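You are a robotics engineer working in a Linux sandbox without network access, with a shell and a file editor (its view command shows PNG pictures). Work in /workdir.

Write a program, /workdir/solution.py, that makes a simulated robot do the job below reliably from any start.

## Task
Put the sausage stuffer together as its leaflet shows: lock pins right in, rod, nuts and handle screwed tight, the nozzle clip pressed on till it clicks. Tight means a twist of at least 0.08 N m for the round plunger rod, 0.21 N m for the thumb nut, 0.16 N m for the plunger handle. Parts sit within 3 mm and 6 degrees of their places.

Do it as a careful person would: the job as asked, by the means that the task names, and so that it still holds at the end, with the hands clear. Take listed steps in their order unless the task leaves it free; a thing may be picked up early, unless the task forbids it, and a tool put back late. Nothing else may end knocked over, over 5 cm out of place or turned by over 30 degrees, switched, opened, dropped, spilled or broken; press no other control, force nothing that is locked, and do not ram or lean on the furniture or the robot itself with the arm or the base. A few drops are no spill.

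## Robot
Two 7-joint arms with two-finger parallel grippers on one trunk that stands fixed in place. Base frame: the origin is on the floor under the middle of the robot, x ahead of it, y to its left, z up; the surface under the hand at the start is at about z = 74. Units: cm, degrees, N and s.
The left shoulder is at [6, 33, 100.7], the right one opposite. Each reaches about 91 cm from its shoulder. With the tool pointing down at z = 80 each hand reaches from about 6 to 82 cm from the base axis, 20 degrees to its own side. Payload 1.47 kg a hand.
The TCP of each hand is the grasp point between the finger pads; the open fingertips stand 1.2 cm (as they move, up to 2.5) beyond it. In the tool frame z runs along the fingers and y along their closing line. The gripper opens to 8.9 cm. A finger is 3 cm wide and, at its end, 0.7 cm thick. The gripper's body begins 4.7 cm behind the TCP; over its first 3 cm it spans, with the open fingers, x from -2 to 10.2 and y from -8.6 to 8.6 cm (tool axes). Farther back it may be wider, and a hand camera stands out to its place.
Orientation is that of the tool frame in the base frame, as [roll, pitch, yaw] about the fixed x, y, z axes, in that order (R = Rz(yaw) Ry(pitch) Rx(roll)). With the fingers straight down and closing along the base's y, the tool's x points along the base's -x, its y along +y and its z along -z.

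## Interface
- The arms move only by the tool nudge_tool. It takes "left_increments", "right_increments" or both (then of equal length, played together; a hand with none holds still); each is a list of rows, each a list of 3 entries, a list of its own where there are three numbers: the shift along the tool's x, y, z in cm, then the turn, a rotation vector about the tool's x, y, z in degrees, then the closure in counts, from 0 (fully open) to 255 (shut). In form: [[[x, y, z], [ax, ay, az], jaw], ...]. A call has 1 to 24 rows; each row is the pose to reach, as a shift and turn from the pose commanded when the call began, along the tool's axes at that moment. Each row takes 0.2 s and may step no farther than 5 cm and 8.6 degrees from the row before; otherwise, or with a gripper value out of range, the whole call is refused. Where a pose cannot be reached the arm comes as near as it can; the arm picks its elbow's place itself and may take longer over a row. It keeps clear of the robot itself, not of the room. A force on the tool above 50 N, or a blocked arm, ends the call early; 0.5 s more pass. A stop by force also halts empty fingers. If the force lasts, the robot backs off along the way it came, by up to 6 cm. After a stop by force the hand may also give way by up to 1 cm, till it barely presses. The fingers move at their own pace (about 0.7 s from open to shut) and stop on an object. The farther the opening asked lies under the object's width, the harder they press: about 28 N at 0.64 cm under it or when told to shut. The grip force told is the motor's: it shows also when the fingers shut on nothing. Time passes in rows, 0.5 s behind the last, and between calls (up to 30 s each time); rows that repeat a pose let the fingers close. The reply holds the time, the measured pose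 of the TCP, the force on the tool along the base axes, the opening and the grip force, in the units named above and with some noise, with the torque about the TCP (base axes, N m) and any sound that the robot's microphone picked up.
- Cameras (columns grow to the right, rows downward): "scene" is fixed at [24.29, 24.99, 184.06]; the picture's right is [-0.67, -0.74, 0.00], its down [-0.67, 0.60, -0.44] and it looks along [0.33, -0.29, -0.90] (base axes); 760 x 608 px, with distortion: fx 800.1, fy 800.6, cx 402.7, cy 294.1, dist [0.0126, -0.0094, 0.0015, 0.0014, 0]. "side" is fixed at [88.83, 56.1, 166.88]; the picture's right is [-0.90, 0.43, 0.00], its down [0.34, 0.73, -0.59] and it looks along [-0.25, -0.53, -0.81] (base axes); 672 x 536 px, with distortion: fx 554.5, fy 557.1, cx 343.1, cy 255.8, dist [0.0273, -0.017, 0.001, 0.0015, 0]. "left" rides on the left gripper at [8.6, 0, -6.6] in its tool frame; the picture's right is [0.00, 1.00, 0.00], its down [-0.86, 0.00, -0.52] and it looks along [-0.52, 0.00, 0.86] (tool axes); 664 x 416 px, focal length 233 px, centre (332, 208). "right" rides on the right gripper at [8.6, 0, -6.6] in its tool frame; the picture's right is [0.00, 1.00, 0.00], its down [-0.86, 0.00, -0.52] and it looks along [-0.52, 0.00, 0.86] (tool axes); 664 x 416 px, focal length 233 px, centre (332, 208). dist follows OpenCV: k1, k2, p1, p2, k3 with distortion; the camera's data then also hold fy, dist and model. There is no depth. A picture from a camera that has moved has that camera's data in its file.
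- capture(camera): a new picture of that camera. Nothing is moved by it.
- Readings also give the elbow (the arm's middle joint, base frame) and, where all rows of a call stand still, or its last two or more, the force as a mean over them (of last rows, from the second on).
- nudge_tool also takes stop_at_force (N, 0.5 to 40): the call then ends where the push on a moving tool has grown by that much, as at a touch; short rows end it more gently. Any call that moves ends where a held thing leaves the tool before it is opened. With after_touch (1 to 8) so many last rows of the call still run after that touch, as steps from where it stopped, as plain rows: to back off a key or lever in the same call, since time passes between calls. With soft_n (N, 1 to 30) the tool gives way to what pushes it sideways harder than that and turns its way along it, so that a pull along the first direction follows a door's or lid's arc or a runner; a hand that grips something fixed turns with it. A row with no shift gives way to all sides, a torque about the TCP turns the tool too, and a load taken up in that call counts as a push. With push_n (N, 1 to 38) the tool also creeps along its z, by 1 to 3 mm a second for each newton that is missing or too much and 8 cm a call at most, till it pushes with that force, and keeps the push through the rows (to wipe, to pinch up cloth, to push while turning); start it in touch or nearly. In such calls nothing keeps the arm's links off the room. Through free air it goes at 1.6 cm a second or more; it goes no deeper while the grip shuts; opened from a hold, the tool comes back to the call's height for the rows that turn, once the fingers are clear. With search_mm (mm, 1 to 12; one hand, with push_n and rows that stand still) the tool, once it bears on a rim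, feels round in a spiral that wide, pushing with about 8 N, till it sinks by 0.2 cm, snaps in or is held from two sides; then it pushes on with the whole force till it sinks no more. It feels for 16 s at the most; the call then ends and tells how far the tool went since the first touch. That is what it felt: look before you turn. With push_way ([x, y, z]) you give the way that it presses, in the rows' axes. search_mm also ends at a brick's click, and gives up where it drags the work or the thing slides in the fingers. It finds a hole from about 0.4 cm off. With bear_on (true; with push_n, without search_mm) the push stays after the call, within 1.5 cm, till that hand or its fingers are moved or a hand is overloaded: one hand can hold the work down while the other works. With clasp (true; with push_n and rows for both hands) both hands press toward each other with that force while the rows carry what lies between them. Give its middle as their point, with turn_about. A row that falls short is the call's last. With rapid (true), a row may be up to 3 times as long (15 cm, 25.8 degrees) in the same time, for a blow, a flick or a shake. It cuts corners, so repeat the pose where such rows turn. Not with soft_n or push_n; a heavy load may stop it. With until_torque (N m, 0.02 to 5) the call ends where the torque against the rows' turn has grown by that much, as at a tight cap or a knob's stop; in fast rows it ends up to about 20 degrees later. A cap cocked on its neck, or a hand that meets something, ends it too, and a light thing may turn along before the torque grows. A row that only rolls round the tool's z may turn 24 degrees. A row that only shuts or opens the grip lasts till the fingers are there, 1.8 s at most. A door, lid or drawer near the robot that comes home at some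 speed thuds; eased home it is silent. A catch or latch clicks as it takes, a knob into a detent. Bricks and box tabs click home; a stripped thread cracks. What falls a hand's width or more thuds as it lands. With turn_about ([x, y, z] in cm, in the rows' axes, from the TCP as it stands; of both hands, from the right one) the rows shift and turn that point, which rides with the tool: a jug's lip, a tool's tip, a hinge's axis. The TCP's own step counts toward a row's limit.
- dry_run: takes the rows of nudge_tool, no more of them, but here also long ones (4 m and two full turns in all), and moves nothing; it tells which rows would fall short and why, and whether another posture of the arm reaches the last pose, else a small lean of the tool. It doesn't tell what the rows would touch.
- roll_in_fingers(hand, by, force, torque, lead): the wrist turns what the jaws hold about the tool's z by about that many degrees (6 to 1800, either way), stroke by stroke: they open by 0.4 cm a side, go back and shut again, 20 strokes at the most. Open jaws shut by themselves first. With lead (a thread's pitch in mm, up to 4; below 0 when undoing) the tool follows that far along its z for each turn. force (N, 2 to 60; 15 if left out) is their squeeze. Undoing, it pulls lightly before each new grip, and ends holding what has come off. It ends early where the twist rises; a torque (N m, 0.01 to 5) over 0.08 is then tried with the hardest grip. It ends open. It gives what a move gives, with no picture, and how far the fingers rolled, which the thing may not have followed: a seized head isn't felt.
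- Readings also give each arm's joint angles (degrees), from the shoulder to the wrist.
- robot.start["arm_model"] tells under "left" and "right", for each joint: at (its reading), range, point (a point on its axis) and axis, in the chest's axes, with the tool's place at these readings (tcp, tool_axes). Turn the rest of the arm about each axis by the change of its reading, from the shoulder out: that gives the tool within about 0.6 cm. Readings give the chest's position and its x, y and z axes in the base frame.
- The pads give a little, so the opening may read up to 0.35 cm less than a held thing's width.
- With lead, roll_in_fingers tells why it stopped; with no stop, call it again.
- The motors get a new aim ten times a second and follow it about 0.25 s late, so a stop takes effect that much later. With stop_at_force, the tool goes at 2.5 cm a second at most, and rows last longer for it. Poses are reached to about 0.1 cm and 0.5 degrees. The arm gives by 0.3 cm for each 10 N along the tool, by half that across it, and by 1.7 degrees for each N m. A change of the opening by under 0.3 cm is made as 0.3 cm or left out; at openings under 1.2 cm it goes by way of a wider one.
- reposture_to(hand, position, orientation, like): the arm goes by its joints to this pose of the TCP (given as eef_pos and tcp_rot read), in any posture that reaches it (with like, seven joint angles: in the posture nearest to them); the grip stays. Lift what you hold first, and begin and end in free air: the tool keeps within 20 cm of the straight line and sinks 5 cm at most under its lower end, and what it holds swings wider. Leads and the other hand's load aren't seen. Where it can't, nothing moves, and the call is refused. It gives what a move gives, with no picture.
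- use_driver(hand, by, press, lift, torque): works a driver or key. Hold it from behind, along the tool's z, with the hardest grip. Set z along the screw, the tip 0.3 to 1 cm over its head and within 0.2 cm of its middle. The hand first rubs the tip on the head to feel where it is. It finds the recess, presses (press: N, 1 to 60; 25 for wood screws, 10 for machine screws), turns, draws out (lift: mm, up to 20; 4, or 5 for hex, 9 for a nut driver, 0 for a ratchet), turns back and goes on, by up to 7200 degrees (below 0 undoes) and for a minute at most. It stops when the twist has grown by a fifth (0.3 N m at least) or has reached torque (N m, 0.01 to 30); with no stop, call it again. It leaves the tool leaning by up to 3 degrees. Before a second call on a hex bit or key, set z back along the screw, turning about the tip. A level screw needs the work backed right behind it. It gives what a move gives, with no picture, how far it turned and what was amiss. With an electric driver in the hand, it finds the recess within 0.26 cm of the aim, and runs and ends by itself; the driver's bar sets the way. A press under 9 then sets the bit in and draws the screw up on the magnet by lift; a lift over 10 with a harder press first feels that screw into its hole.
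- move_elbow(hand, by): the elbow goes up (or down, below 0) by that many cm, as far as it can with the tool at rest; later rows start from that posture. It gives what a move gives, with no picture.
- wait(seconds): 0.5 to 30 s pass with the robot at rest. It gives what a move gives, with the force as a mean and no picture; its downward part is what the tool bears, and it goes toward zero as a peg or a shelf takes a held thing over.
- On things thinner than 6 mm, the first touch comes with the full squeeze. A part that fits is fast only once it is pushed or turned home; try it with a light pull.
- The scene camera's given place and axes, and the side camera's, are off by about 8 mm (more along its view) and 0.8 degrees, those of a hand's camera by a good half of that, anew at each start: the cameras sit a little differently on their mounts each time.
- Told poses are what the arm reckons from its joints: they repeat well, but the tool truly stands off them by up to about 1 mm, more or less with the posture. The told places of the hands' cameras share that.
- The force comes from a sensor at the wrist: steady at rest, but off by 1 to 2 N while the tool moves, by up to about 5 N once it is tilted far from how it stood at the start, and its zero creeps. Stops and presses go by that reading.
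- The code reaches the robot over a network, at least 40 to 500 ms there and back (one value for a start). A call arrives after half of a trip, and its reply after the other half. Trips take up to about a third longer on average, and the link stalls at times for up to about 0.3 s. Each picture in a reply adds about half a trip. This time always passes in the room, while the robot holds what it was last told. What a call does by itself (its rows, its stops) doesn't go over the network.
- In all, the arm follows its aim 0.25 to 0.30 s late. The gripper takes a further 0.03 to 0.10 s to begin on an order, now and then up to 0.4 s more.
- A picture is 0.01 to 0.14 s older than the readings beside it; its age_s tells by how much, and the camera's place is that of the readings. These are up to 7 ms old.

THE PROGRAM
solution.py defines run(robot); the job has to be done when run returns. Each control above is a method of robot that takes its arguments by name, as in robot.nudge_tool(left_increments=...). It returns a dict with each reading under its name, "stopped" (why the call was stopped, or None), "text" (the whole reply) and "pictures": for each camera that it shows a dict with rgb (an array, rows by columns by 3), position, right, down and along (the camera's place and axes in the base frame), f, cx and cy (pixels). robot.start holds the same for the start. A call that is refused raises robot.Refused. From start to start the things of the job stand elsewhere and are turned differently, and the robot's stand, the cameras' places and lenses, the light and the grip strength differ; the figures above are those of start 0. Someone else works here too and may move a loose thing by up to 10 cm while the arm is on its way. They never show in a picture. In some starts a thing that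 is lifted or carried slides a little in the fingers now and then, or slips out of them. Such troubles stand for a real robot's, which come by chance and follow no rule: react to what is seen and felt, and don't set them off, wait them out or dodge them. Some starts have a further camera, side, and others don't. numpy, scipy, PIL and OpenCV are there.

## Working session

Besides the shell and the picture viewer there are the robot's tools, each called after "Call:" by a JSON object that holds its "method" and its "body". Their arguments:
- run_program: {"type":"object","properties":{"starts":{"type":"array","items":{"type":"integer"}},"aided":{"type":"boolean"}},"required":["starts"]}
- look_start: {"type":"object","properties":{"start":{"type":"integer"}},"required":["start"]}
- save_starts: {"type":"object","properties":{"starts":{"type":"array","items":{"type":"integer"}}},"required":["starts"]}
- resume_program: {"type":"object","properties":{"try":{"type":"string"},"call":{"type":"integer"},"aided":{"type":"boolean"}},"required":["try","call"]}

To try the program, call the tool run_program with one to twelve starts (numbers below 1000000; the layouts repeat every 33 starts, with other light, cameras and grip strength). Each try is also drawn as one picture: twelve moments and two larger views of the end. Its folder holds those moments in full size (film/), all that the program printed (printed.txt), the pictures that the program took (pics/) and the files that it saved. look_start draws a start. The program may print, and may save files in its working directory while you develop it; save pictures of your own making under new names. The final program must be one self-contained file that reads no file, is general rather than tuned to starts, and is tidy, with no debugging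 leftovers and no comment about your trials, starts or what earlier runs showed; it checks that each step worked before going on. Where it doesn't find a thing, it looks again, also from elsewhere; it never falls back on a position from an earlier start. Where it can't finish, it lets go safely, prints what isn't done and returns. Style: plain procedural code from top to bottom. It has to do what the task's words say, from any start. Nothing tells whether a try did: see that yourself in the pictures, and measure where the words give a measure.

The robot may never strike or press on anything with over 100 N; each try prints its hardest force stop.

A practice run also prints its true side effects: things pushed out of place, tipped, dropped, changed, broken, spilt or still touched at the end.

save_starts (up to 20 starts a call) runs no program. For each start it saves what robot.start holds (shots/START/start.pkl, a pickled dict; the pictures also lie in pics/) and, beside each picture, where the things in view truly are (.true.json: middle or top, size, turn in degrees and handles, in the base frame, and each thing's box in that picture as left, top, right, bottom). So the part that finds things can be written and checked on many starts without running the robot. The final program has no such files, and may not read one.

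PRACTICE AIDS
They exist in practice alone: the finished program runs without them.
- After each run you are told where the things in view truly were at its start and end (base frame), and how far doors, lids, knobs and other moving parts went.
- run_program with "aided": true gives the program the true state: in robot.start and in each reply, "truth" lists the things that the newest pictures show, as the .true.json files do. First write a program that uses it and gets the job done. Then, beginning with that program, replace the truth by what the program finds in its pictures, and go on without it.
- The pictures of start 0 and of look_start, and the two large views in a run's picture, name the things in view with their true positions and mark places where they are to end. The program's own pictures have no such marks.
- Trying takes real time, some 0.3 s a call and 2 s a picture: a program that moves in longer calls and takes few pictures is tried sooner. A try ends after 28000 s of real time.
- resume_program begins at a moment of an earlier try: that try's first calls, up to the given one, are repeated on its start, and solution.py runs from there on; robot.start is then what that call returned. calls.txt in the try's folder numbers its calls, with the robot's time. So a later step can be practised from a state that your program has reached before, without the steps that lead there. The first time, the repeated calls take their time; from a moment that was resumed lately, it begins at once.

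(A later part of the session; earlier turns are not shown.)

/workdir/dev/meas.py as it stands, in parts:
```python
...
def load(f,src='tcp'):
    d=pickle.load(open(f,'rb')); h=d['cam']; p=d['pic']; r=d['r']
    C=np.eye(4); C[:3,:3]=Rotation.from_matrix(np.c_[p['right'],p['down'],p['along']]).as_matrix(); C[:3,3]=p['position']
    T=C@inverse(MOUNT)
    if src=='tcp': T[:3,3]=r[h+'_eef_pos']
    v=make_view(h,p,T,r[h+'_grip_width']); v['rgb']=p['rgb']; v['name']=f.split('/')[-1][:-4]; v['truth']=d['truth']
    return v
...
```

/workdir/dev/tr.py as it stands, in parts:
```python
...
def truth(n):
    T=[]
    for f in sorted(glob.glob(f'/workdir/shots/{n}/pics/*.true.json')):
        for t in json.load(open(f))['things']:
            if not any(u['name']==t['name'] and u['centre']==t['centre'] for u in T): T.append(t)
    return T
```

```bash
cd /workdir; cat dev/x0.py; cat dev/tr.py; cat dev/m.py; cat dev/meas.py; cat solution.py | tail -60
```

```text
import numpy as np, time, pickle, cv2
from scipy.spatial.transform import Rotation as Rot
np.set_printoptions(precision=2,suppress=True,linewidth=170)
DOWN=np.diag([-1.,1,-1])
def rz(a): return Rot.from_euler('z',a,degrees=True).as_matrix()
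def ry(a): return Rot.from_euler('y',a,degrees=True).as_matrix()
def rx(a): return Rot.from_euler('x',a,degrees=True).as_matrix()
G={'jaw':{'left':0,'right':0}}
SH={'left':np.array([6,33,100.7]),'right':np.array([6,-33,100.7])}
def pose(h):
    r=G['r']
    return np.array(r[h+'_eef_pos'],float), Rot.from_euler('xyz',r[h+'_tcp_rot'],degrees=True).as_matrix()
def spare(h,p,R):
    d=p-24.68*R[:,2]-SH[h]; a=d@R[:,2]; b=np.linalg.norm(d-a*R[:,2])
    return 64.89-np.hypot(a,b-7.6)
def go(h,p,R,jaw=None,step=4,quiet=False,**kw):
    robot=G['robot']
    if jaw is not None: G['jaw'][h]=jaw
    p=np.array(p,float)
    for _ in range(4):
        p0,R0=pose(h)
        rv=Rot.from_matrix(R0.T@R).as_rotvec(degrees=True)
        n=int(max(np.ceil(np.linalg.norm(p-p0)/step),np.ceil(np.linalg.norm(rv)/8),1))
        rows=[[list(R0.T@(p-p0)*k/n),list(rv*k/n),G['jaw'][h]] for k in range(1,min(n,24)+1)]
        r=G['r']=robot.nudge_tool(**{h+'_increments':rows},**kw)
        if n<=24 or r['stopped']: break
    a,B=pose(h)
    extra=[k+':'+str(r[k]) for k in r if not k.startswith(('left_','right_','chest','left joints','right joints')) and k not in('t','text','truth','pictures','stopped')]
    if not quiet: print('go',h,p,'err',a-p,Rot.from_matrix(B@R.T).as_rotvec(degrees=True),'F',r[h+'_wrist_force'],'w',r[h+'_grip_width'],r['stopped'] or '','t',r['t'],extra or '')
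    return r
def jaws(h,j):
    G['jaw'][h]=j
    r=G['r']=G['robot'].nudge_tool(**{h+'_increments':[[[0,0,0],[0,0,0],j]]})
    print('jaw',h,j,r[h+'_grip_width'],r[h+'_grip_force'],r[h+'_wrist_force'],r['t'])
    return r
def snap(cam,name):
    r=G['robot'].capture(camera=cam)
    pic=dict(r['pictures'][cam])
    cv2.imwrite(f'{name}.png',pic['rgb'][:,:,::-1])
    pickle.dump({'pic':pic,'cam':cam,'r':{k:v for k,v in G['r'].items() if k!='pictures'},'truth':r.get('truth')},open(f'{name}.pkl','wb'))
    return r
CAM=np.array([8.6,0,-6.6]); AL=np.array([-0.5165,0,0.8563])
def view(h,target,dist,yaw,tilt,name,roll=0):
    R=rz(yaw)@ry(-tilt)@rx(roll)@DOWN
    p=np.array(target)-R@(AL*dist+CAM)
    if spare(h,p,R)<0.5 or p[2]<78: print('skip',name,p,spare(h,p,R)); return
    go(h,p,R)
    return snap(h,name)
def begin(robot):
    G['robot']=robot; G['r']=robot.start
def thing(name,k=0):
    return [t for t in G['robot'].start['truth'] if t['name']==name][k]
def up(h,z=102):
    p,R=pose(h); go(h,[p[0],p[1],z],R,quiet=True)
import pickle, json, glob, numpy as np
def truth(n):
    T=[]
    for f in sorted(glob.glob(f'/workdir/shots/{n}/pics/*.true.json')):
        for t in json.load(open(f))['things']:
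            if not any(u['name']==t['name'] and u['centre']==t['centre'] for u in T): T.append(t)
    return T
import cv2,numpy as np,sys
def montage(files,out,cols=2,scale=1.0,rot=True,gain=1.3,crop=None):
    ims=[]
    for f in files:
        im=cv2.imread(f)
        if im is None: continue
        if crop: im=im[crop[1]:crop[3],crop[0]:crop[2]]
        if rot: im=im[::-1,::-1]
        im=cv2.convertScaleAbs(cv2.resize(im,None,fx=scale,fy=scale,interpolation=cv2.INTER_CUBIC if scale>1 else cv2.INTER_AREA),alpha=gain)
        cv2.putText(im,f.split('/')[-1][:-4],(4,16),0,0.55,(0,255,0),1)
        ims.append(im)
    H=max(i.shape[0] for i in ims);W=max(i.shape[1] for i in ims)
    ims=[cv2.copyMakeBorder(i,0,H-i.shape[0],0,W-i.shape[1],0) for i in ims]
    while len(ims)%cols: ims.append(ims[0]*0)
    cv2.imwrite(out,np.vstack([np.hstack(ims[i:i+cols]) for i in range(0,len(ims),cols)]))
if __name__=='__main__':
    d,names,cols,scale=sys.argv[1:5]
    crop=[int(x) for x in sys.argv[5].split(',')] if len(sys.argv)>5 else None
    montage([f'{d}/{n}.png' for n in names.split()],'/workdir/tmp/a.png',int(cols),float(scale),crop=crop)
import sys,pickle,glob,json,time
for f in ('src/00_head.py','src/10_geom.py','src/30_vision.py','dev/models0.py'): exec(open('/workdir/'+f).read())
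np.set_printoptions(precision=3,suppress=True,linewidth=170)
def load(f,src='tcp'):
    d=pickle.load(open(f,'rb')); h=d['cam']; p=d['pic']; r=d['r']
    C=np.eye(4); C[:3,:3]=Rotation.from_matrix(np.c_[p['right'],p['down'],p['along']]).as_matrix(); C[:3,3]=p['position']
    T=C@inverse(MOUNT)
    if src=='tcp': T[:3,3]=r[h+'_eef_pos']
    v=make_view(h,p,T,r[h+'_grip_width']); v['rgb']=p['rgb']; v['name']=f.split('/')[-1][:-4]; v['truth']=d['truth']
    return v
def hand_solids(v): return moved_solids(joined(m_fingers(D_fing,v['width']),box((-2,2.8),(-5.2,5.2),(-15,-4.8)))['solids'],v['tool'])
def overlay(items,out='tmp/a.png',cols=3,size=560,rot=True,gain=1.5):
    tiles=[]
    for v,model,pose,others in items:
        e=outline(v,model,pose,others)
        if len(e['pixels'])<4: continue
        miss,cl=match_edges(v,e,2)
        lo=e['pixels'].min(0)-12; hi=e['pixels'].max(0)+12; s=size/max(hi-lo); 
        hh=int((hi-lo)[1]*s)
        M=np.array([[s,0,-lo[0]*s],[0,s,-lo[1]*s]])
        im=cv2.convertScaleAbs(cv2.warpAffine(v['rgb'][:,:,::-1],M,(size,hh),flags=cv2.INTER_CUBIC),alpha=gain)
        for q,m,c in zip(e['pixels'],miss,cl):
            cv2.circle(im,tuple(((q-lo)*s*4).astype(int)),4,(0,255,0) if abs(m)<1 and c>0.25 else (255,255,0),-1,cv2.LINE_AA,2)
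        if rot: im=im[::-1,::-1].copy()
        cv2.putText(im,v.get('name',''),(4,16),0,0.5,(0,255,255),1); tiles.append(im)
    rows=[]
    for i in range(0,len(tiles),cols):
        r=tiles[i:i+cols]; H=max(t.shape[0] for t in r)
        r=[cv2.copyMakeBorder(t,0,H-t.shape[0],0,0,0) for t in r]; r+=[r[0]*0]*(cols-len(r)); rows.append(np.hstack(r))
    cv2.imwrite(out,np.vstack(rows))
def bundle(groups,dims,fixed=(),cal=(),reaches=(6,5,4,3,3,2,2,2),dspread=0.3,jitter=0.0):
    """groups: dict(views, build(dims,view)->model, pose, spread, held). Fits poses, mounts and dims."""
    keys=[k for k in dims if k not in fixed]; d0=dict(dims)
    allv=list({id(v):v for g in groups for v in g['views']}.values()); vi={id(v):i for i,v in enumerate(allv)}
    nG=len(groups); o1=6*nG; o2=o1+6*len(cal); o3=o2+len(keys); n=o3+(3*len(allv) if jitter else 0)
    spread=np.r_[np.hstack([g['spread'] for g in groups]),np.tile([.5,.5,.5,.6,.6,.6],len(cal)),np.full(len(keys),dspread),np.full(n-o3,jitter)]+1e-6
    x=np.zeros(n); m0=dict(mounts)
    def cam(v,x):
        m=m0[v['hand']]
        if v['hand'] in cal: k=o1+6*cal.index(v['hand']); m=stepped(m,x[k:k+6])
        return tool(v,x)@m
    def tool(v,x): return shift(*x[o3+3*vi[id(v)]:][:3])@v['tool'] if jitter else v['tool']
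    def pose(gi,v,x):
        g=groups[gi]; P=stepped(g['pose'],x[6*gi:6*gi+6])
        return tool(v,x)@P if g.get('held') else P
    def dd(x): return {**d0,**{k:d0[k]+x[o2+i] for i,k in enumerate(keys)}}
    for reach in reaches:
        J=[];Rr=[];W=[]
        for gi,g in enumerate(groups):
            cache={}
            for v in g['views']:
                ck=v['width'] if g.get('held') else 0
                if ck not in cache:
                    m=g['build'](dd(x),v); ds={}
                    for i,k in enumerate(keys):
                        if k not in g['keys']: continue
                        for eps in (1e-4,-1e-4):
                            y=x.copy(); y[o2+i]+=eps; m2=g['build'](dd(y),v)
                            if m2['edges'].shape==m['edges'].shape: ds[i]=(m2['edges']-m['edges'])/eps; break
                    cache[ck]=m,ds
                m,ds=cache[ck]
                mm=dict(m); mm['edges']=m['edges'].copy(); mm['edges'][:,13]+=10*np.arange(len(m['edges']))
                oth=np.zeros((0,17)) if g.get('bare') else hand_solids(v)
                P=pose(gi,v,x); C=cam(v,x)
                e=outline(v,m,P,oth,C)
                if len(e['points'])<4: continue
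                from scipy.spatial import cKDTree
                # recover which edge row each point came from
                E=m['edges']; idx=np.array([np.argmin(abs(np.linalg.norm(E[:,:3]-p,axis=1)-E[:,12])+abs(((p-E[:,:3])*E[:,3:6]).sum(1))) for p in e['points']])
                miss,cl=match_edges(v,e,reach); j=np.zeros((len(miss),n))
                f=lambda C,P,pts: ((pixels_of(v,apply(inverse(C)@P,pts))-e['pixels'])*e['normals']).sum(1)/1e-3
                cols=list(range(6*gi,6*gi+6))+list(range(o1,o2))+([o3+3*vi[id(v)]+k for k in range(3)] if jitter else [])
                for k in cols:
                    y=x.copy(); y[k]+=1e-3; j[:,k]=f(cam(v,y),pose(gi,v,y),e['points'])
                off=unit(e['points']-E[idx,:3])
                for i,dE in ds.items(): j[:,o2+i]=f(C,P,e['points']+1e-3*(dE[idx,:3]+dE[idx,12:13]*off))
                J.append(j);Rr.append(miss);W.append(cl**2)
        J=np.vstack(J);Rr=np.hstack(Rr);W=np.hstack(W); st=np.zeros(n)
        for sc in np.linspace(reach,max(.5,reach/5),5):
            t=W/(1+((Rr-J@st)/sc)**2)**2
            H=(J.T*t)@J+np.diag(spread**-2); st=np.linalg.solve(H,J.T@(t*Rr)-x/spread**2)
        x+=st
    res=Rr-J@st
    print('n',len(res),'inl',round(np.mean((abs(res)<1)&(W>.06)),3),'rms',round(np.sqrt(np.sum(t*res**2)/t.sum()),3))
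    for gi,g in enumerate(groups): g['pose']=stepped(g['pose'],x[6*gi:6*gi+6])
    for i,h in enumerate(cal): mounts[h]=stepped(m0[h],x[o1+6*i:o1+6*i+6]); print('mount',h,step_between(MOUNT,mounts[h]))
    if jitter: print('jitter rms',x[o3:].reshape(-1,3).std(0))
    dims.update(dd(x))
    return x[o3:].reshape(-1,3)
def show(d): print({k:round(float(v),3) for k,v in d.items()})
    return r
def jaws(h,j):
    G['jaw'][h]=j
    r=G['r']=G['robot'].nudge_tool(**{h+'_increments':[[[0,0,0],[0,0,0],j]]})
    print('jaw',h,j,r[h+'_grip_width'],r[h+'_grip_force'],r[h+'_wrist_force'],r['t'])
    return r
def snap(cam,name):
    r=G['robot'].capture(camera=cam)
    pic=dict(r['pictures'][cam])
    cv2.imwrite(f'{name}.png',pic['rgb'][:,:,::-1])
    pickle.dump({'pic':pic,'cam':cam,'r':{k:v for k,v in G['r'].items() if k!='pictures'},'truth':r.get('truth')},open(f'{name}.pkl','wb'))
    return r
CAM=np.array([8.6,0,-6.6]); AL=np.array([-0.5165,0,0.8563])
def view(h,target,dist,yaw,tilt,name,roll=0):
    R=rz(yaw)@ry(-tilt)@rx(roll)@DOWN
    p=np.array(target)-R@(AL*dist+CAM)
    if spare(h,p,R)<0.5 or p[2]<78: print('skip',name,p,spare(h,p,R)); return
    go(h,p,R)
    return snap(h,name)
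def begin(robot):
    G['robot']=robot; G['r']=robot.start
def thing(name,k=0):
    return [t for t in G['robot'].start['truth'] if t['name']==name][k]
def up(h,z=102):
    p,R=pose(h); go(h,[p[0],p[1],z],R,quiet=True)
def rep(h,p,R,like=None):
    t=time.time()
    kw={} if like is None else {'like':like}
    r=G['r']=G['robot'].reposture_to(hand=h,position=list(map(float,p)),orientation=list(Rot.from_matrix(R).as_euler('xyz',degrees=True)),**kw)
    a,B=pose(h)
    print('rep',h,p,a-p,Rot.from_matrix(B@R.T).as_rotvec(degrees=True),r[h+'_joint angles'],r[h+'_elbow'],r['t'],'real',round(time.time()-t,1))
    return r
def run(robot):
    begin(robot)
    print(time.time())
    L,Rr='left','right'
    # right hand hangs with its closing line along x; the left camera looks along -y
    rep(Rr,[48,-12,96],rz(90)@DOWN)
    print(G['r']['text'])
    view(L,[48,-12,103],26,-90,59,'x',0) if 0 else None
    R=rz(-90)@ry(-59)@rz(0)@DOWN
    p=np.array([48,-12,104])-R@(AL*28+CAM)
    rep(L,p,R)
    for j in (0,128,210,255):
        jaws(Rr,j); snap(L,f'front{j}')
    go(Rr,[48,-12,96],rz(0)@DOWN); 
    snap(L,'side255'); jaws(Rr,0); snap(L,'side0')
    go(Rr,[48,-12,96],rz(45)@DOWN); snap(L,'diag0'); jaws(Rr,200); snap(L,'diag200')
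    go(Rr,[48,-12,96],rz(180)@DOWN); snap(L,'side2_200')
    snap('scene','scene'); snap('side','sidecam')
    for k in range(6):
        p,R=pose(Rr); go(Rr,p+[0.05,0.03,-0.04],R)
    for k in range(3):
        go(Rr,[50,-10,95],rz(170)@DOWN)
    for d in (4,-4):
        r=G['r']=robot.move_elbow(hand=Rr,by=d); print(r[Rr+'_elbow'],r[Rr+'_joint angles'],r['t'])
    t=time.time(); c=time.process_time(); a=np.random.rand(1000,1000); 
    for k in range(20): np.sin(a)
    print('cpu',time.time()-t,time.process_time()-c)
    import os; print(os.cpu_count(),os.getcwd()); print(time.time())
```

View /workdir/start0/pics/000_scene.png

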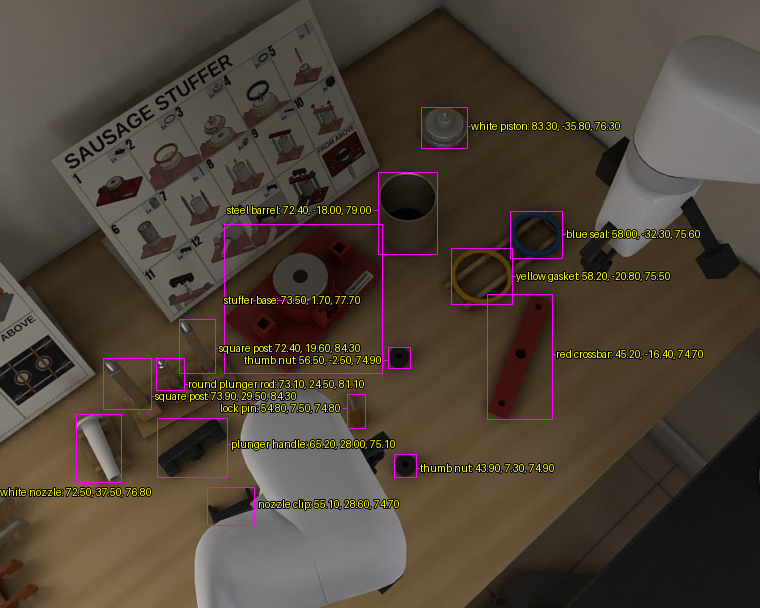

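```bash
cd /workdir; ls start0/pics pics shots/0 shots/0/pics runs/004_start2 | head -150; python3 -c "
import sys; sys.path.insert(0,'dev')
from tr import truth
for t in truth(0): print(t)
"; cat dev/k.py | head -60
```

```text
pics:

runs/004_start2:
bar0.pkl
bar0.png
bar1.pkl
bar1.png
bar2.pkl
bar2.png
bar3.pkl
bar3.png
barrel1.pkl
barrel1.png
barrel2.pkl
barrel2.png
barrel3.pkl
barrel3.png
base0.pkl
base0.png
base2.pkl
base2.png
base3.pkl
base3.png
base4.pkl
base4.png
base5.pkl
base5.png
base6.pkl
base6.png
base7.pkl
base7.png
calls.txt
clip1.pkl
clip1.png
clip2.pkl
clip2.png
clip3.pkl
clip3.png
clip4.pkl
clip4.png
clip5.pkl
clip5.png
clip6.pkl
clip6.png
film
film.png
gasket0.pkl
gasket0.png
gasket1.pkl
gasket1.png
gasket2.pkl
gasket2.png
gasket3.pkl
gasket3.png
grip0.pkl
grip0.png
grip1.pkl
grip1.png
grip2.pkl
grip2.png
handle0.pkl
handle0.png
handle1.pkl
handle1.png
handle2.pkl
handle2.png
handle3.pkl
handle3.png
handle4.pkl
handle4.png
handle5.pkl
handle5.png
handle6.pkl
handle6.png
jaw0.pkl
jaw0.png
jaw170.pkl
jaw170.png
jaw210.pkl
jaw210.png
jaw255.pkl
jaw255.png
jaw85.pkl
jaw85.png
nozzle0.pkl
nozzle0.png
nozzle1.pkl
nozzle1.png
nozzle2.pkl
nozzle2.png
nozzle3.pkl
nozzle3.png
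nozzle4.pkl
nozzle4.png
nozzle5.pkl
nozzle5.png
nozzle6.pkl
nozzle6.png
nut0.pkl
nut0.png
nut1.pkl
nut1.png
nut2.pkl
nut2.png
nut3.pkl
nut3.png
nut4.pkl
nut4.png
nut5.pkl
nut5.png
nut6.pkl
nut6.png
pics
pin1.pkl
pin1.png
pin2.pkl
pin2.png
pin3.pkl
pin3.png
pin4.pkl
pin4.png
pin5.pkl
pin5.png
pin6.pkl
pin6.png
piston1.pkl
piston1.png
piston2.pkl
piston2.png
piston3.pkl
piston3.png
printed.txt
rack0.pkl
rack0.png
rack1.pkl
rack1.png
rack2.pkl
rack2.png
rack3.pkl
rack3.png
seal0.pkl
seal0.png
seal1.pkl
seal1.png
seal2.pkl
seal2.png
seal3.pkl
seal3.png
solution.py

{'name': 'stuffer base', 'centre': [73.5, 1.7, 77.7], 'size': [21.6, 13.2, 7.4], 'yaw': -81.0, 'tilt': 0, 'foot_top_z': [74.0, 81.4], 'box': [181, 258, 297, 325]}
{'name': 'yellow gasket', 'centre': [58.2, -20.8, 75.5], 'size': [9.4, 9.4, 0.6], 'yaw': -91.0, 'tilt': 0, 'foot_top_z': [75.2, 75.8], 'box': [67, 209, 129, 253]}
{'name': 'white piston', 'centre': [83.3, -35.8, 76.3], 'size': [7.9, 7.9, 4.6], 'yaw': 152.0, 'tilt': 0, 'foot_top_z': [74.0, 78.6], 'box': [73, 301, 99, 330]}
{'name': 'blue seal', 'centre': [58.0, -32.3, 75.6], 'size': [8.0, 8.0, 0.8], 'yaw': -91.0, 'tilt': 0, 'foot_top_z': [75.2, 76.0], 'box': [3, 211, 62, 250]}
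{'name': 'steel barrel', 'centre': [72.4, -18.0, 79.0], 'size': [8.7, 8.7, 10.0], 'yaw': -99.0, 'tilt': 0, 'foot_top_z': [74.0, 84.0], 'box': [88, 266, 173, 337]}
{'name': 'square post', 'centre': [73.9, 29.5, 84.3], 'size': [1.4, 1.4, 19.1], 'yaw': -99.0, 'tilt': 0, 'foot_top_z': [74.8, 93.9], 'box': [367, 297, 389, 393]}
{'name': 'lock pin', 'centre': [58.4, 16.3, 74.8], 'size': [1.9, 1.6, 5.0], 'yaw': -97.0, 'tilt': 90, 'foot_top_z': [74.0, 75.6], 'box': [301, 217, 312, 242]}
{'name': 'square post', 'centre': [72.4, 19.6, 84.3], 'size': [1.4, 1.4, 19.1], 'yaw': -99.0, 'tilt': 0, 'foot_top_z': [74.8, 93.9], 'box': [317, 292, 328, 388]}
{'name': 'lock pin', 'centre': [54.8, 7.5, 74.8], 'size': [1.9, 1.6, 5.0], 'yaw': -111.0, 'tilt': 90, 'foot_top_z': [74.0, 75.6], 'box': [250, 200, 263, 226]}
{'name': 'red crossbar', 'centre': [45.2, -16.4, 74.7], 'size': [19.6, 3.2, 1.4], 'yaw': -64.0, 'tilt': 0, 'foot_top_z': [74.0, 75.4], 'box': [35, 122, 146, 196]}
{'name': 'white nozzle', 'centre': [72.5, 37.5, 76.8], 'size': [3.6, 3.6, 9.2], 'yaw': -99.0, 'tilt': 90, 'foot_top_z': [74.9, 78.7], 'box': [394, 273, 422, 312]}
{'name': 'thumb nut', 'centre': [43.9, 7.3, 74.9], 'size': [3.0, 2.9, 1.8], 'yaw': -24.0, 'tilt': 0, 'foot_top_z': [74.0, 75.8], 'box': [229, 144, 252, 166]}
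{'name': 'thumb nut', 'centre': [56.5, -2.5, 74.9], 'size': [3.0, 2.9, 1.8], 'yaw': 45.0, 'tilt': 0, 'foot_top_z': [74.0, 75.8], 'box': [189, 215, 210, 232]}
{'name': 'round plunger rod', 'centre': [73.1, 24.5, 81.1], 'size': [1.4, 1.4, 12.7], 'yaw': -99.0, 'tilt': 0, 'foot_top_z': [74.8, 87.5], 'box': [344, 295, 355, 346]}
{'name': 'plunger handle', 'centre': [65.2, 28.0, 75.1], 'size': [9.6, 2.2, 3.2], 'yaw': 88.0, 'tilt': 90, 'foot_top_z': [74.0, 76.2], 'box': [342, 250, 391, 269]}
{'name': 'nozzle clip', 'centre': [55.1, 28.6, 74.7], 'size': [5.9, 1.4, 2.8], 'yaw': -105.0, 'tilt': 90, 'foot_top_z': [74.0, 75.4], 'box': [356, 205, 393, 227]}
import pickle, numpy as np
from scipy.spatial.transform import Rotation as Rot
np.set_printoptions(precision=3,suppress=True,linewidth=160)
s=pickle.load(open('shots/0/start.pkl','rb'))
for h in ('left','right'):
    m=s['arm_model'][h]
    at=np.radians(m['at']);P=np.array(m['point']);A=np.array(m['axis']);A/=np.linalg.norm(A,axis=1)[:,None]
    R=np.eye(3);t=np.zeros(3)
    print(h)
    for i in range(7):
        print(i,R@P[i]+t,R@A[i])
        Ri=Rot.from_rotvec(-at[i]*A[i]).as_matrix()
        t=R@(P[i]-Ri@P[i])+t;R=R@Ri
    print(R@m['tcp']+t);print(R@np.array(m['tool_axes']).T)
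```

```bash
cd /workdir; ls runs/003_start0 | tr '\n' ' '; ls runs/005_start2 | tr '\n' ' '; python3 -c "
import pickle; d=pickle.load(open('tmp/D.pkl','rb')); print({k:round(float(v),2) for k,v in d.items()})"; cat shots/0/pics/000_scene.true.json | head -c 1500
```

```text
base_a.pkl base_a.png base_b.pkl base_b.png base_c.pkl base_c.png base_d.pkl base_d.png calls.txt film film.png handle_a.pkl handle_a.png leaf_a.pkl leaf_a.png leaf_b.pkl leaf_b.png leaf_c.pkl leaf_c.png nozzle_a.pkl nozzle_a.png pics pins_a.pkl pins_a.png printed.txt rack_a.pkl rack_a.png solution.py calls.txt diag0.pkl diag0.png diag200.pkl diag200.png film film.png front0.pkl front0.png front128.pkl front128.png front210.pkl front210.png front255.pkl front255.png pics printed.txt scene.pkl scene.png side0.pkl side0.png side255.pkl side255.png side2_200.pkl side2_200.png sidecam.pkl sidecam.png solution.py {"time_s": 0.0, "things": [{"name": "stuffer base", "centre": [73.5, 1.7, 77.7], "size": [21.6, 13.2, 7.4], "yaw": -81.0, "tilt": 0, "foot_top_z": [74.0, 81.4], "box": [224, 224, 382, 373]}, {"name": "yellow gasket", "centre": [58.2, -20.8, 75.5], "size": [9.4, 9.4, 0.6], "yaw": -91.0, "tilt": 0, "foot_top_z": [75.2, 75.8], "box": [451, 248, 512, 304]}, {"name": "white piston", "centre": [83.3, -35.8, 76.3], "size": [7.9, 7.9, 4.6], "yaw": 152.0, "tilt": 0, "foot_top_z": [74.0, 78.6], "box": [421, 107, 467, 148]}, {"name": "blue seal", "centre": [58.0, -32.3, 75.6], "size": [8.0, 8.0, 0.8], "yaw": -91.0, "tilt": 0, "foot_top_z": [75.2, 76.0], "box": [510, 211, 562, 258]}, {"name": "steel barrel", "centre": [72.4, -18.0, 79.0], "size": [8.7, 8.7, 10.0], "yaw": -99.0, "tilt": 0, "foot_top_z": [74.0, 84.0], "box": [378, 172, 437, 254]}, {"name": "square post", "centre": [73.9, 29.5, 84.3], "size":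 [1.4, 1.4, 19.1], "yaw": -99.0, "tilt": 0, "foot_top_z": [74.8, 93.9], "box": [103, 358, 151, 409]}, {"name": "lock pin", "centre": [58.4, 16.3, 74.8], "size": [1.9, 1.6, 5.0], "yaw": -97.0, "tilt": 90, "foot_top_z": [74.0, 75.6]}, {"name": "square post", "centre": [72.4, 19.6, 84.3], "size": [1.4, 1.4, 19.1], "yaw": -99.0, "tilt": 0, "foot_top_z": [74.8, 93.9], "box": [179, 319, 215, 373]}, {"name": "lock pin", "centre": [54.8, 7.5, 74.8], "size": [1.9, 1.6, 5.0], "yaw": -111.0, "tilt": 90, "foot_top_z": [74.0, 75.6], "box": [347, 394, 365, 428]}, {"name": "red crossbar", "centre": [4Traceback (most recent call last):
  File "<string>", line 2, in <module>
    import pickle; d=pickle.load(open('tmp/D.pkl','rb')); print({k:round(float(v),2) for k,v in d.items()})
                                                                                                ^^^^^^^
AttributeError: 'tuple' object has no attribute 'items'
```

```bash
cd /workdir; python3 -c "
import pickle; d=pickle.load(open('tmp/D.pkl','rb')); print({k:round(float(v),2) for k,v in d[0].items()})"; python3 dev/m.py runs/003_start0 "leaf_a leaf_b" 1 2.0
```

```text
{'px0': -6.6, 'ph': 1.5, 'pb': 0.55, 'pr': 4.69, 'pz': 5.99, 'ch': 0.23, 'dr': 3.8, 'sp': 1.07, 'lx0': -6.1, 'lx1': -4.46, 'ly0': -9.12, 'ly1': -4.08, 'sy': 8.19, 'so': 1.2, 'si': 0.73, 'sz': 4.77, 'hr': 0.31, 'hz': 3.57, 'x0': -3.99, 'x1': -5.01, 'x2': -5.53, 'x3': -6.0, 'u': 1.25, 'v': 1.9, 'w': 2.38, 'z0': 1.52, 'z1': 5.69, 'or': 0.86, 'oz': 3.78, 'tip': -0.2, 'gap': 0.01, 'fw': 1.43, 'ft': 0.81, 'fl': 4.0, 'pin_f': 1.64, 'pin_h': 2.0, 'pin_r': 0.17, 'pin_l': 4.98, 'nut_r': 1.47, 'nut_h': 1.74, 'nut_b': 0.41, 'cl_l': 2.96, 'cl_w': 0.6, 'cl_t': 1.41, 'cl_g': 0.5, 'cl_h': 2.74, 'cl_b': 0.1, 'h_l': 4.73, 'h_w': 1.01, 'h_z': 1.42, 'h_t': 3.12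, 'h_b': 0.4, 'h_f': 1.81, 'h_fb': 0.48, 'h_r': 1.08, 'h_o': 0.31, 'n_R': 1.81, 'n_t': 0.42, 'n_r0': 1.18, 'n_r1': 0.84, 'n_l': 9.24, 'n_b': 0.65, 'p_R': 4.02, 'p_z1': 0.81, 'p_r': 3.29, 'p_z2': 1.78, 'p_h': 1.21, 'p_z3': 3.24, 'p_s': 0.21, 'p_z4': 4.58, 'g_R': 4.75, 'g_r': 4.11, 'g_h': 0.53, 's_R': 4.02, 's_r': 3.34, 's_h': 0.75, 'b_R': 4.38, 'b_r': 4.09, 'b_h': 9.99, 'x_l': 9.88, 'x_w': 1.62, 'x_h': 1.36, 'x_e': 8.27, 'x_r': 0.5, 'x_c': 0.8, 'x_b': 0.07, 'k_l': 7.45, 'k_w': 3.44, 'k_h': 0.82, 'k_o': 1.37, 'k_i': 0.84, 'k_z': 3.98, 'k_p': 5.0, 'po_w': 0.69, 'po_z': 16.45, 'po_t': 19.01, 'po_s': 0.36, 'r_r': 0.71, 'r_z': 11.38, 'r_t': 12.68, 'r_s': 0.23, 'pz0': 0.24, 'pin_t': 0.09, 'pin_m': 4.44, 'nut_z': 0.55, 'nut_c': 0.94, 'cl_v': 0.72, 'f0': 0.97, 'fr': -0.17, 'h_v': 0.99, 'p_c': 0.1}
```

View /workdir/tmp/a.png

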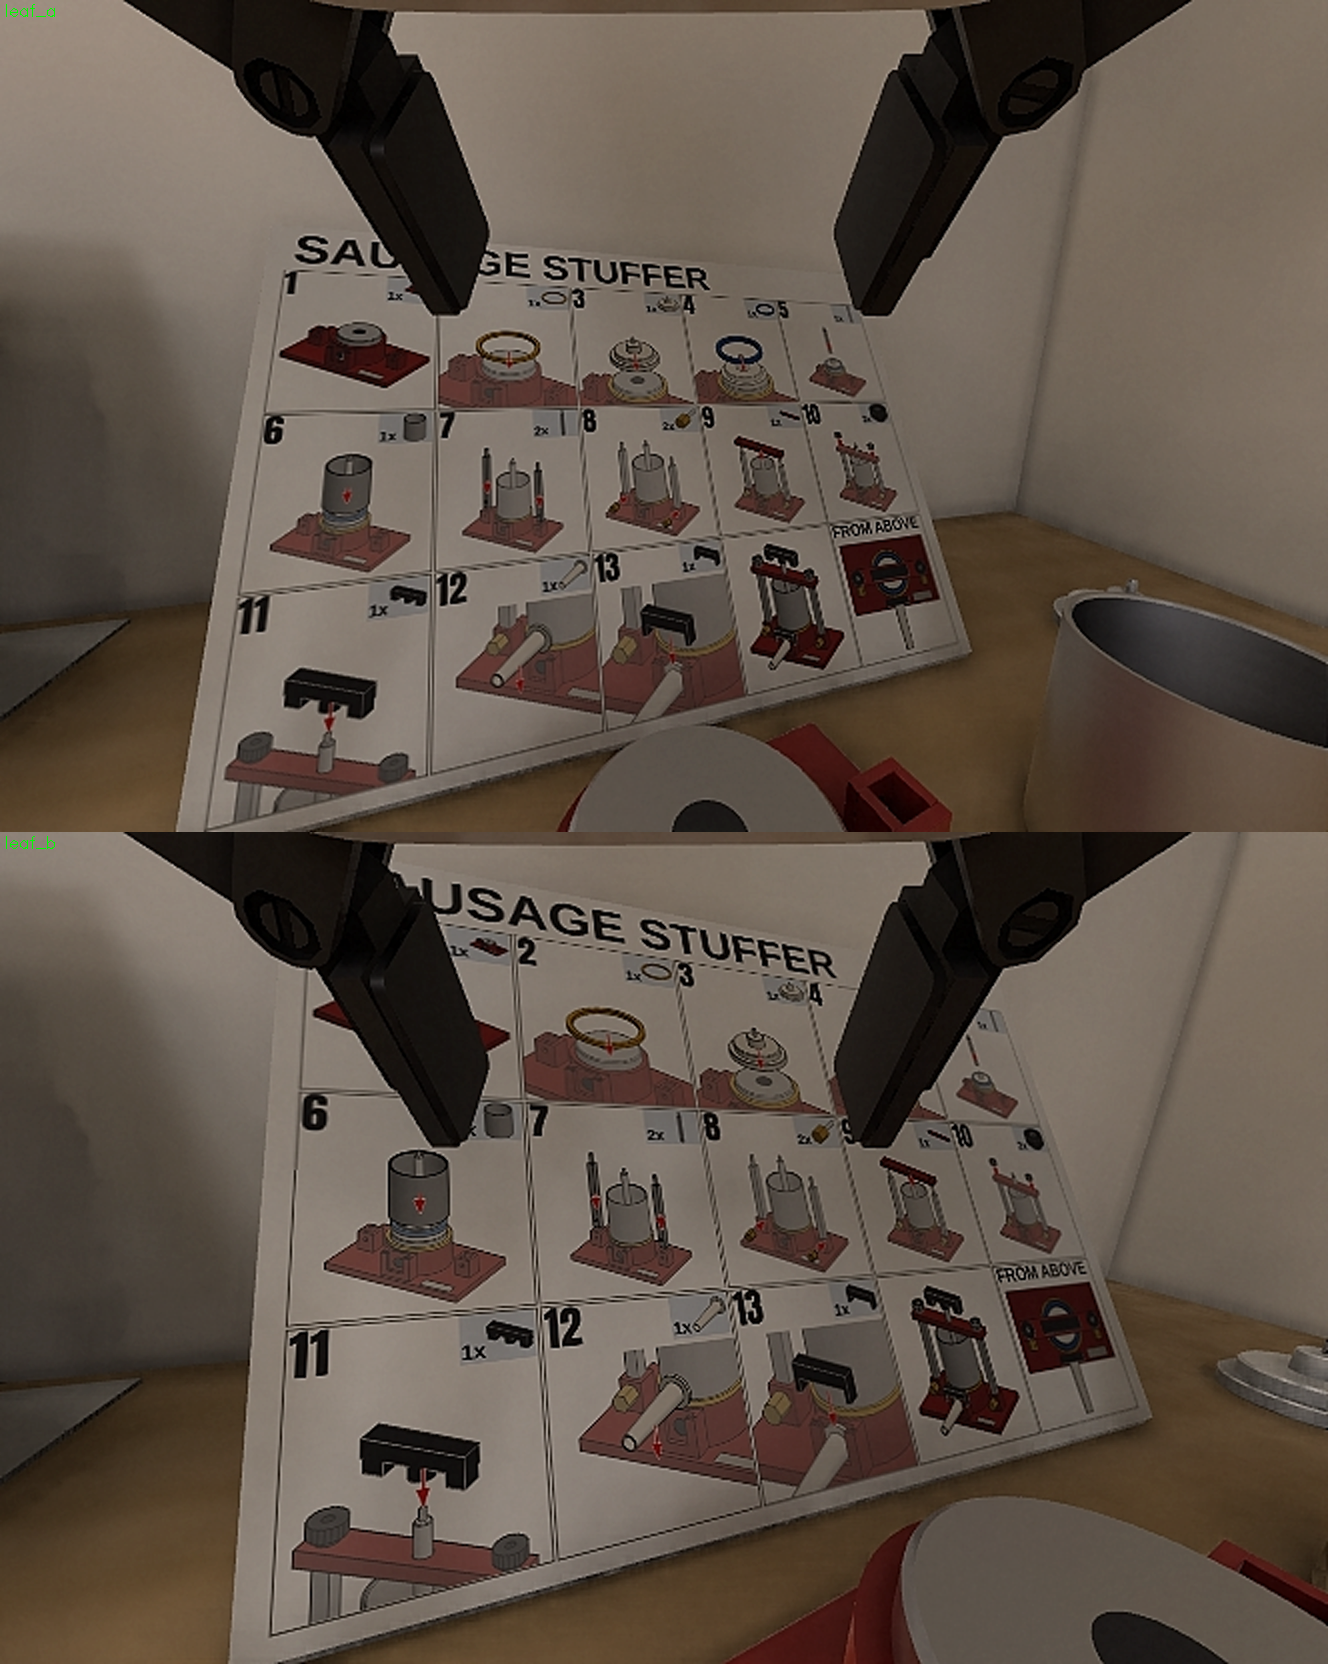

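```bash
cd /workdir; python3 dev/m.py runs/005_start2 "front0 front128 front255 side0" 4 1.7 222,70,442,300; cp tmp/a.png tmp/b.png; python3 dev/m.py runs/004_start2 "nozzle1 nozzle3 nozzle5 gasket1" 2 1.6 130,60,530,330; cat runs/005_start2/printed.txt | cut -c1-220 | tail -32
```

```text
right_wrist_force: [0.2, -0.2, 0.0]
right_torque: [0.03, 0.03, 0.0]
right_grip_width: 8.88
right_grip_force: 0.1
right_joint angles: [-76.6, -55.6, 77.7, 113.2, 53.7, 86.3, 77.5]
right_elbow: [5.52, -8.91, 118.21]
chest position: [0.0, 0.0, 100.7]
chest axes: [[1.0, 0.0, 0.0], [0.0, 1.0, 0.0], [0.0, 0.0, 1.0]]
rep left [ 48.     5.91 107.92] [ 0.02  0.04 -0.  ] [ 0.1  0.  -0. ] [17.8, -7.8, -5.8, 123.4, 64.3, 67.0, 72.9] [7.29, 33.1, 130.4] 10.3 real 6.5
jaw right 0 8.88 0.1 [0.0, 0.0, 0.3] 11.1
jaw right 128 4.43 0.0 [0.0, 0.0, 0.2] 12.4
jaw right 210 1.55 0.1 [0.1, 0.0, 0.2] 13.8
jaw right 255 0.0 22.6 [0.0, 0.1, 0.2] 14.9
go right [ 48. -12.  96.] err [-0.05  0.    0.  ] [ 0.2 -0.  -0.3] F [0.3, -0.1, 0.2] w 0.0  t 18.0 
jaw right 0 8.88 0.1 [0.2, -0.1, 0.1] 19.5
go right [ 48. -12.  96.] err [-0.01 -0.01 -0.05] [-0.14  0.14  0.3 ] F [0.4, 0.2, 0.1] w 8.88  t 21.4 
jaw right 200 1.95 0.1 [0.2, -0.1, -0.1] 22.9
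go right [ 48. -12.  96.] err [-0.05  0.01 -0.06] [-0.1  0.1  0.3] F [0.0, -0.1, 0.2] w 1.95  t 27.1 
go right [ 48.   -11.96  95.9 ] err [-0.01 -0.06  0.  ] [-0.  -0.  -0.2] F [0.2, -0.1, 0.0] w 1.95  t 28.2 
go right [ 48.04 -11.99  95.86] err [0.03 0.01 0.01] [0. 0. 0.] F [0.4, 0.0, -0.1] w 1.95  t 29.0 
go right [ 48.12 -11.95  95.83] err [ 0.04  0.01 -0.06] [0. 0. 0.] F [0.4, -0.1, -0.2] w 1.95  t 29.8 
go right [ 48.21 -11.91  95.73] err [-0.04 -0.02  0.07] [0. 0. 0.] F [0.3, 0.0, 0.0] w 1.95  t 30.6 
go right [ 48.22 -11.9   95.76] err [0.04 0.   0.02] [0. 0. 0.] F [0.4, -0.1, -0.1] w 1.95  t 31.4 
go right [ 48.31 -11.87  95.74] err [-0.05 -0.02 -0.05] [0. 0. 0.] F [0.2, -0.1, 0.0] w 1.95  t 32.2 
go right [ 50. -10.  95.] err [-0.01  0.11 -0.01] [-0.04 -0.2  -0.3 ] F [0.3, 0.0, 0.0] w 1.95  t 33.2 
go right [ 50. -10.  95.] err [ 0.03 -0.02  0.09] [ 0.06 -0.21  0.3 ] F [-0.1, 0.1, 0.1] w 1.95  t 34.0 
go right [ 50. -10.  95.] err [-0.01 -0.09 -0.02] [-0.16  0.23 -0.3 ] F [0.0, 0.0, 0.0] w 1.95  t 34.8 
[8.99, -18.69, 126.6] [-81.0, -26.2, 98.8, 111.2, 28.1, 67.5, 17.3] 35.9
[7.71, -13.31, 122.9] [-79.5, -40.6, 90.1, 109.7, 42.2, 75.3, 7.8] 37.0
cpu 0.18290972709655762 0.18246845999999994
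2 /workdir/runs/005_start2
1798230423.3378756
```

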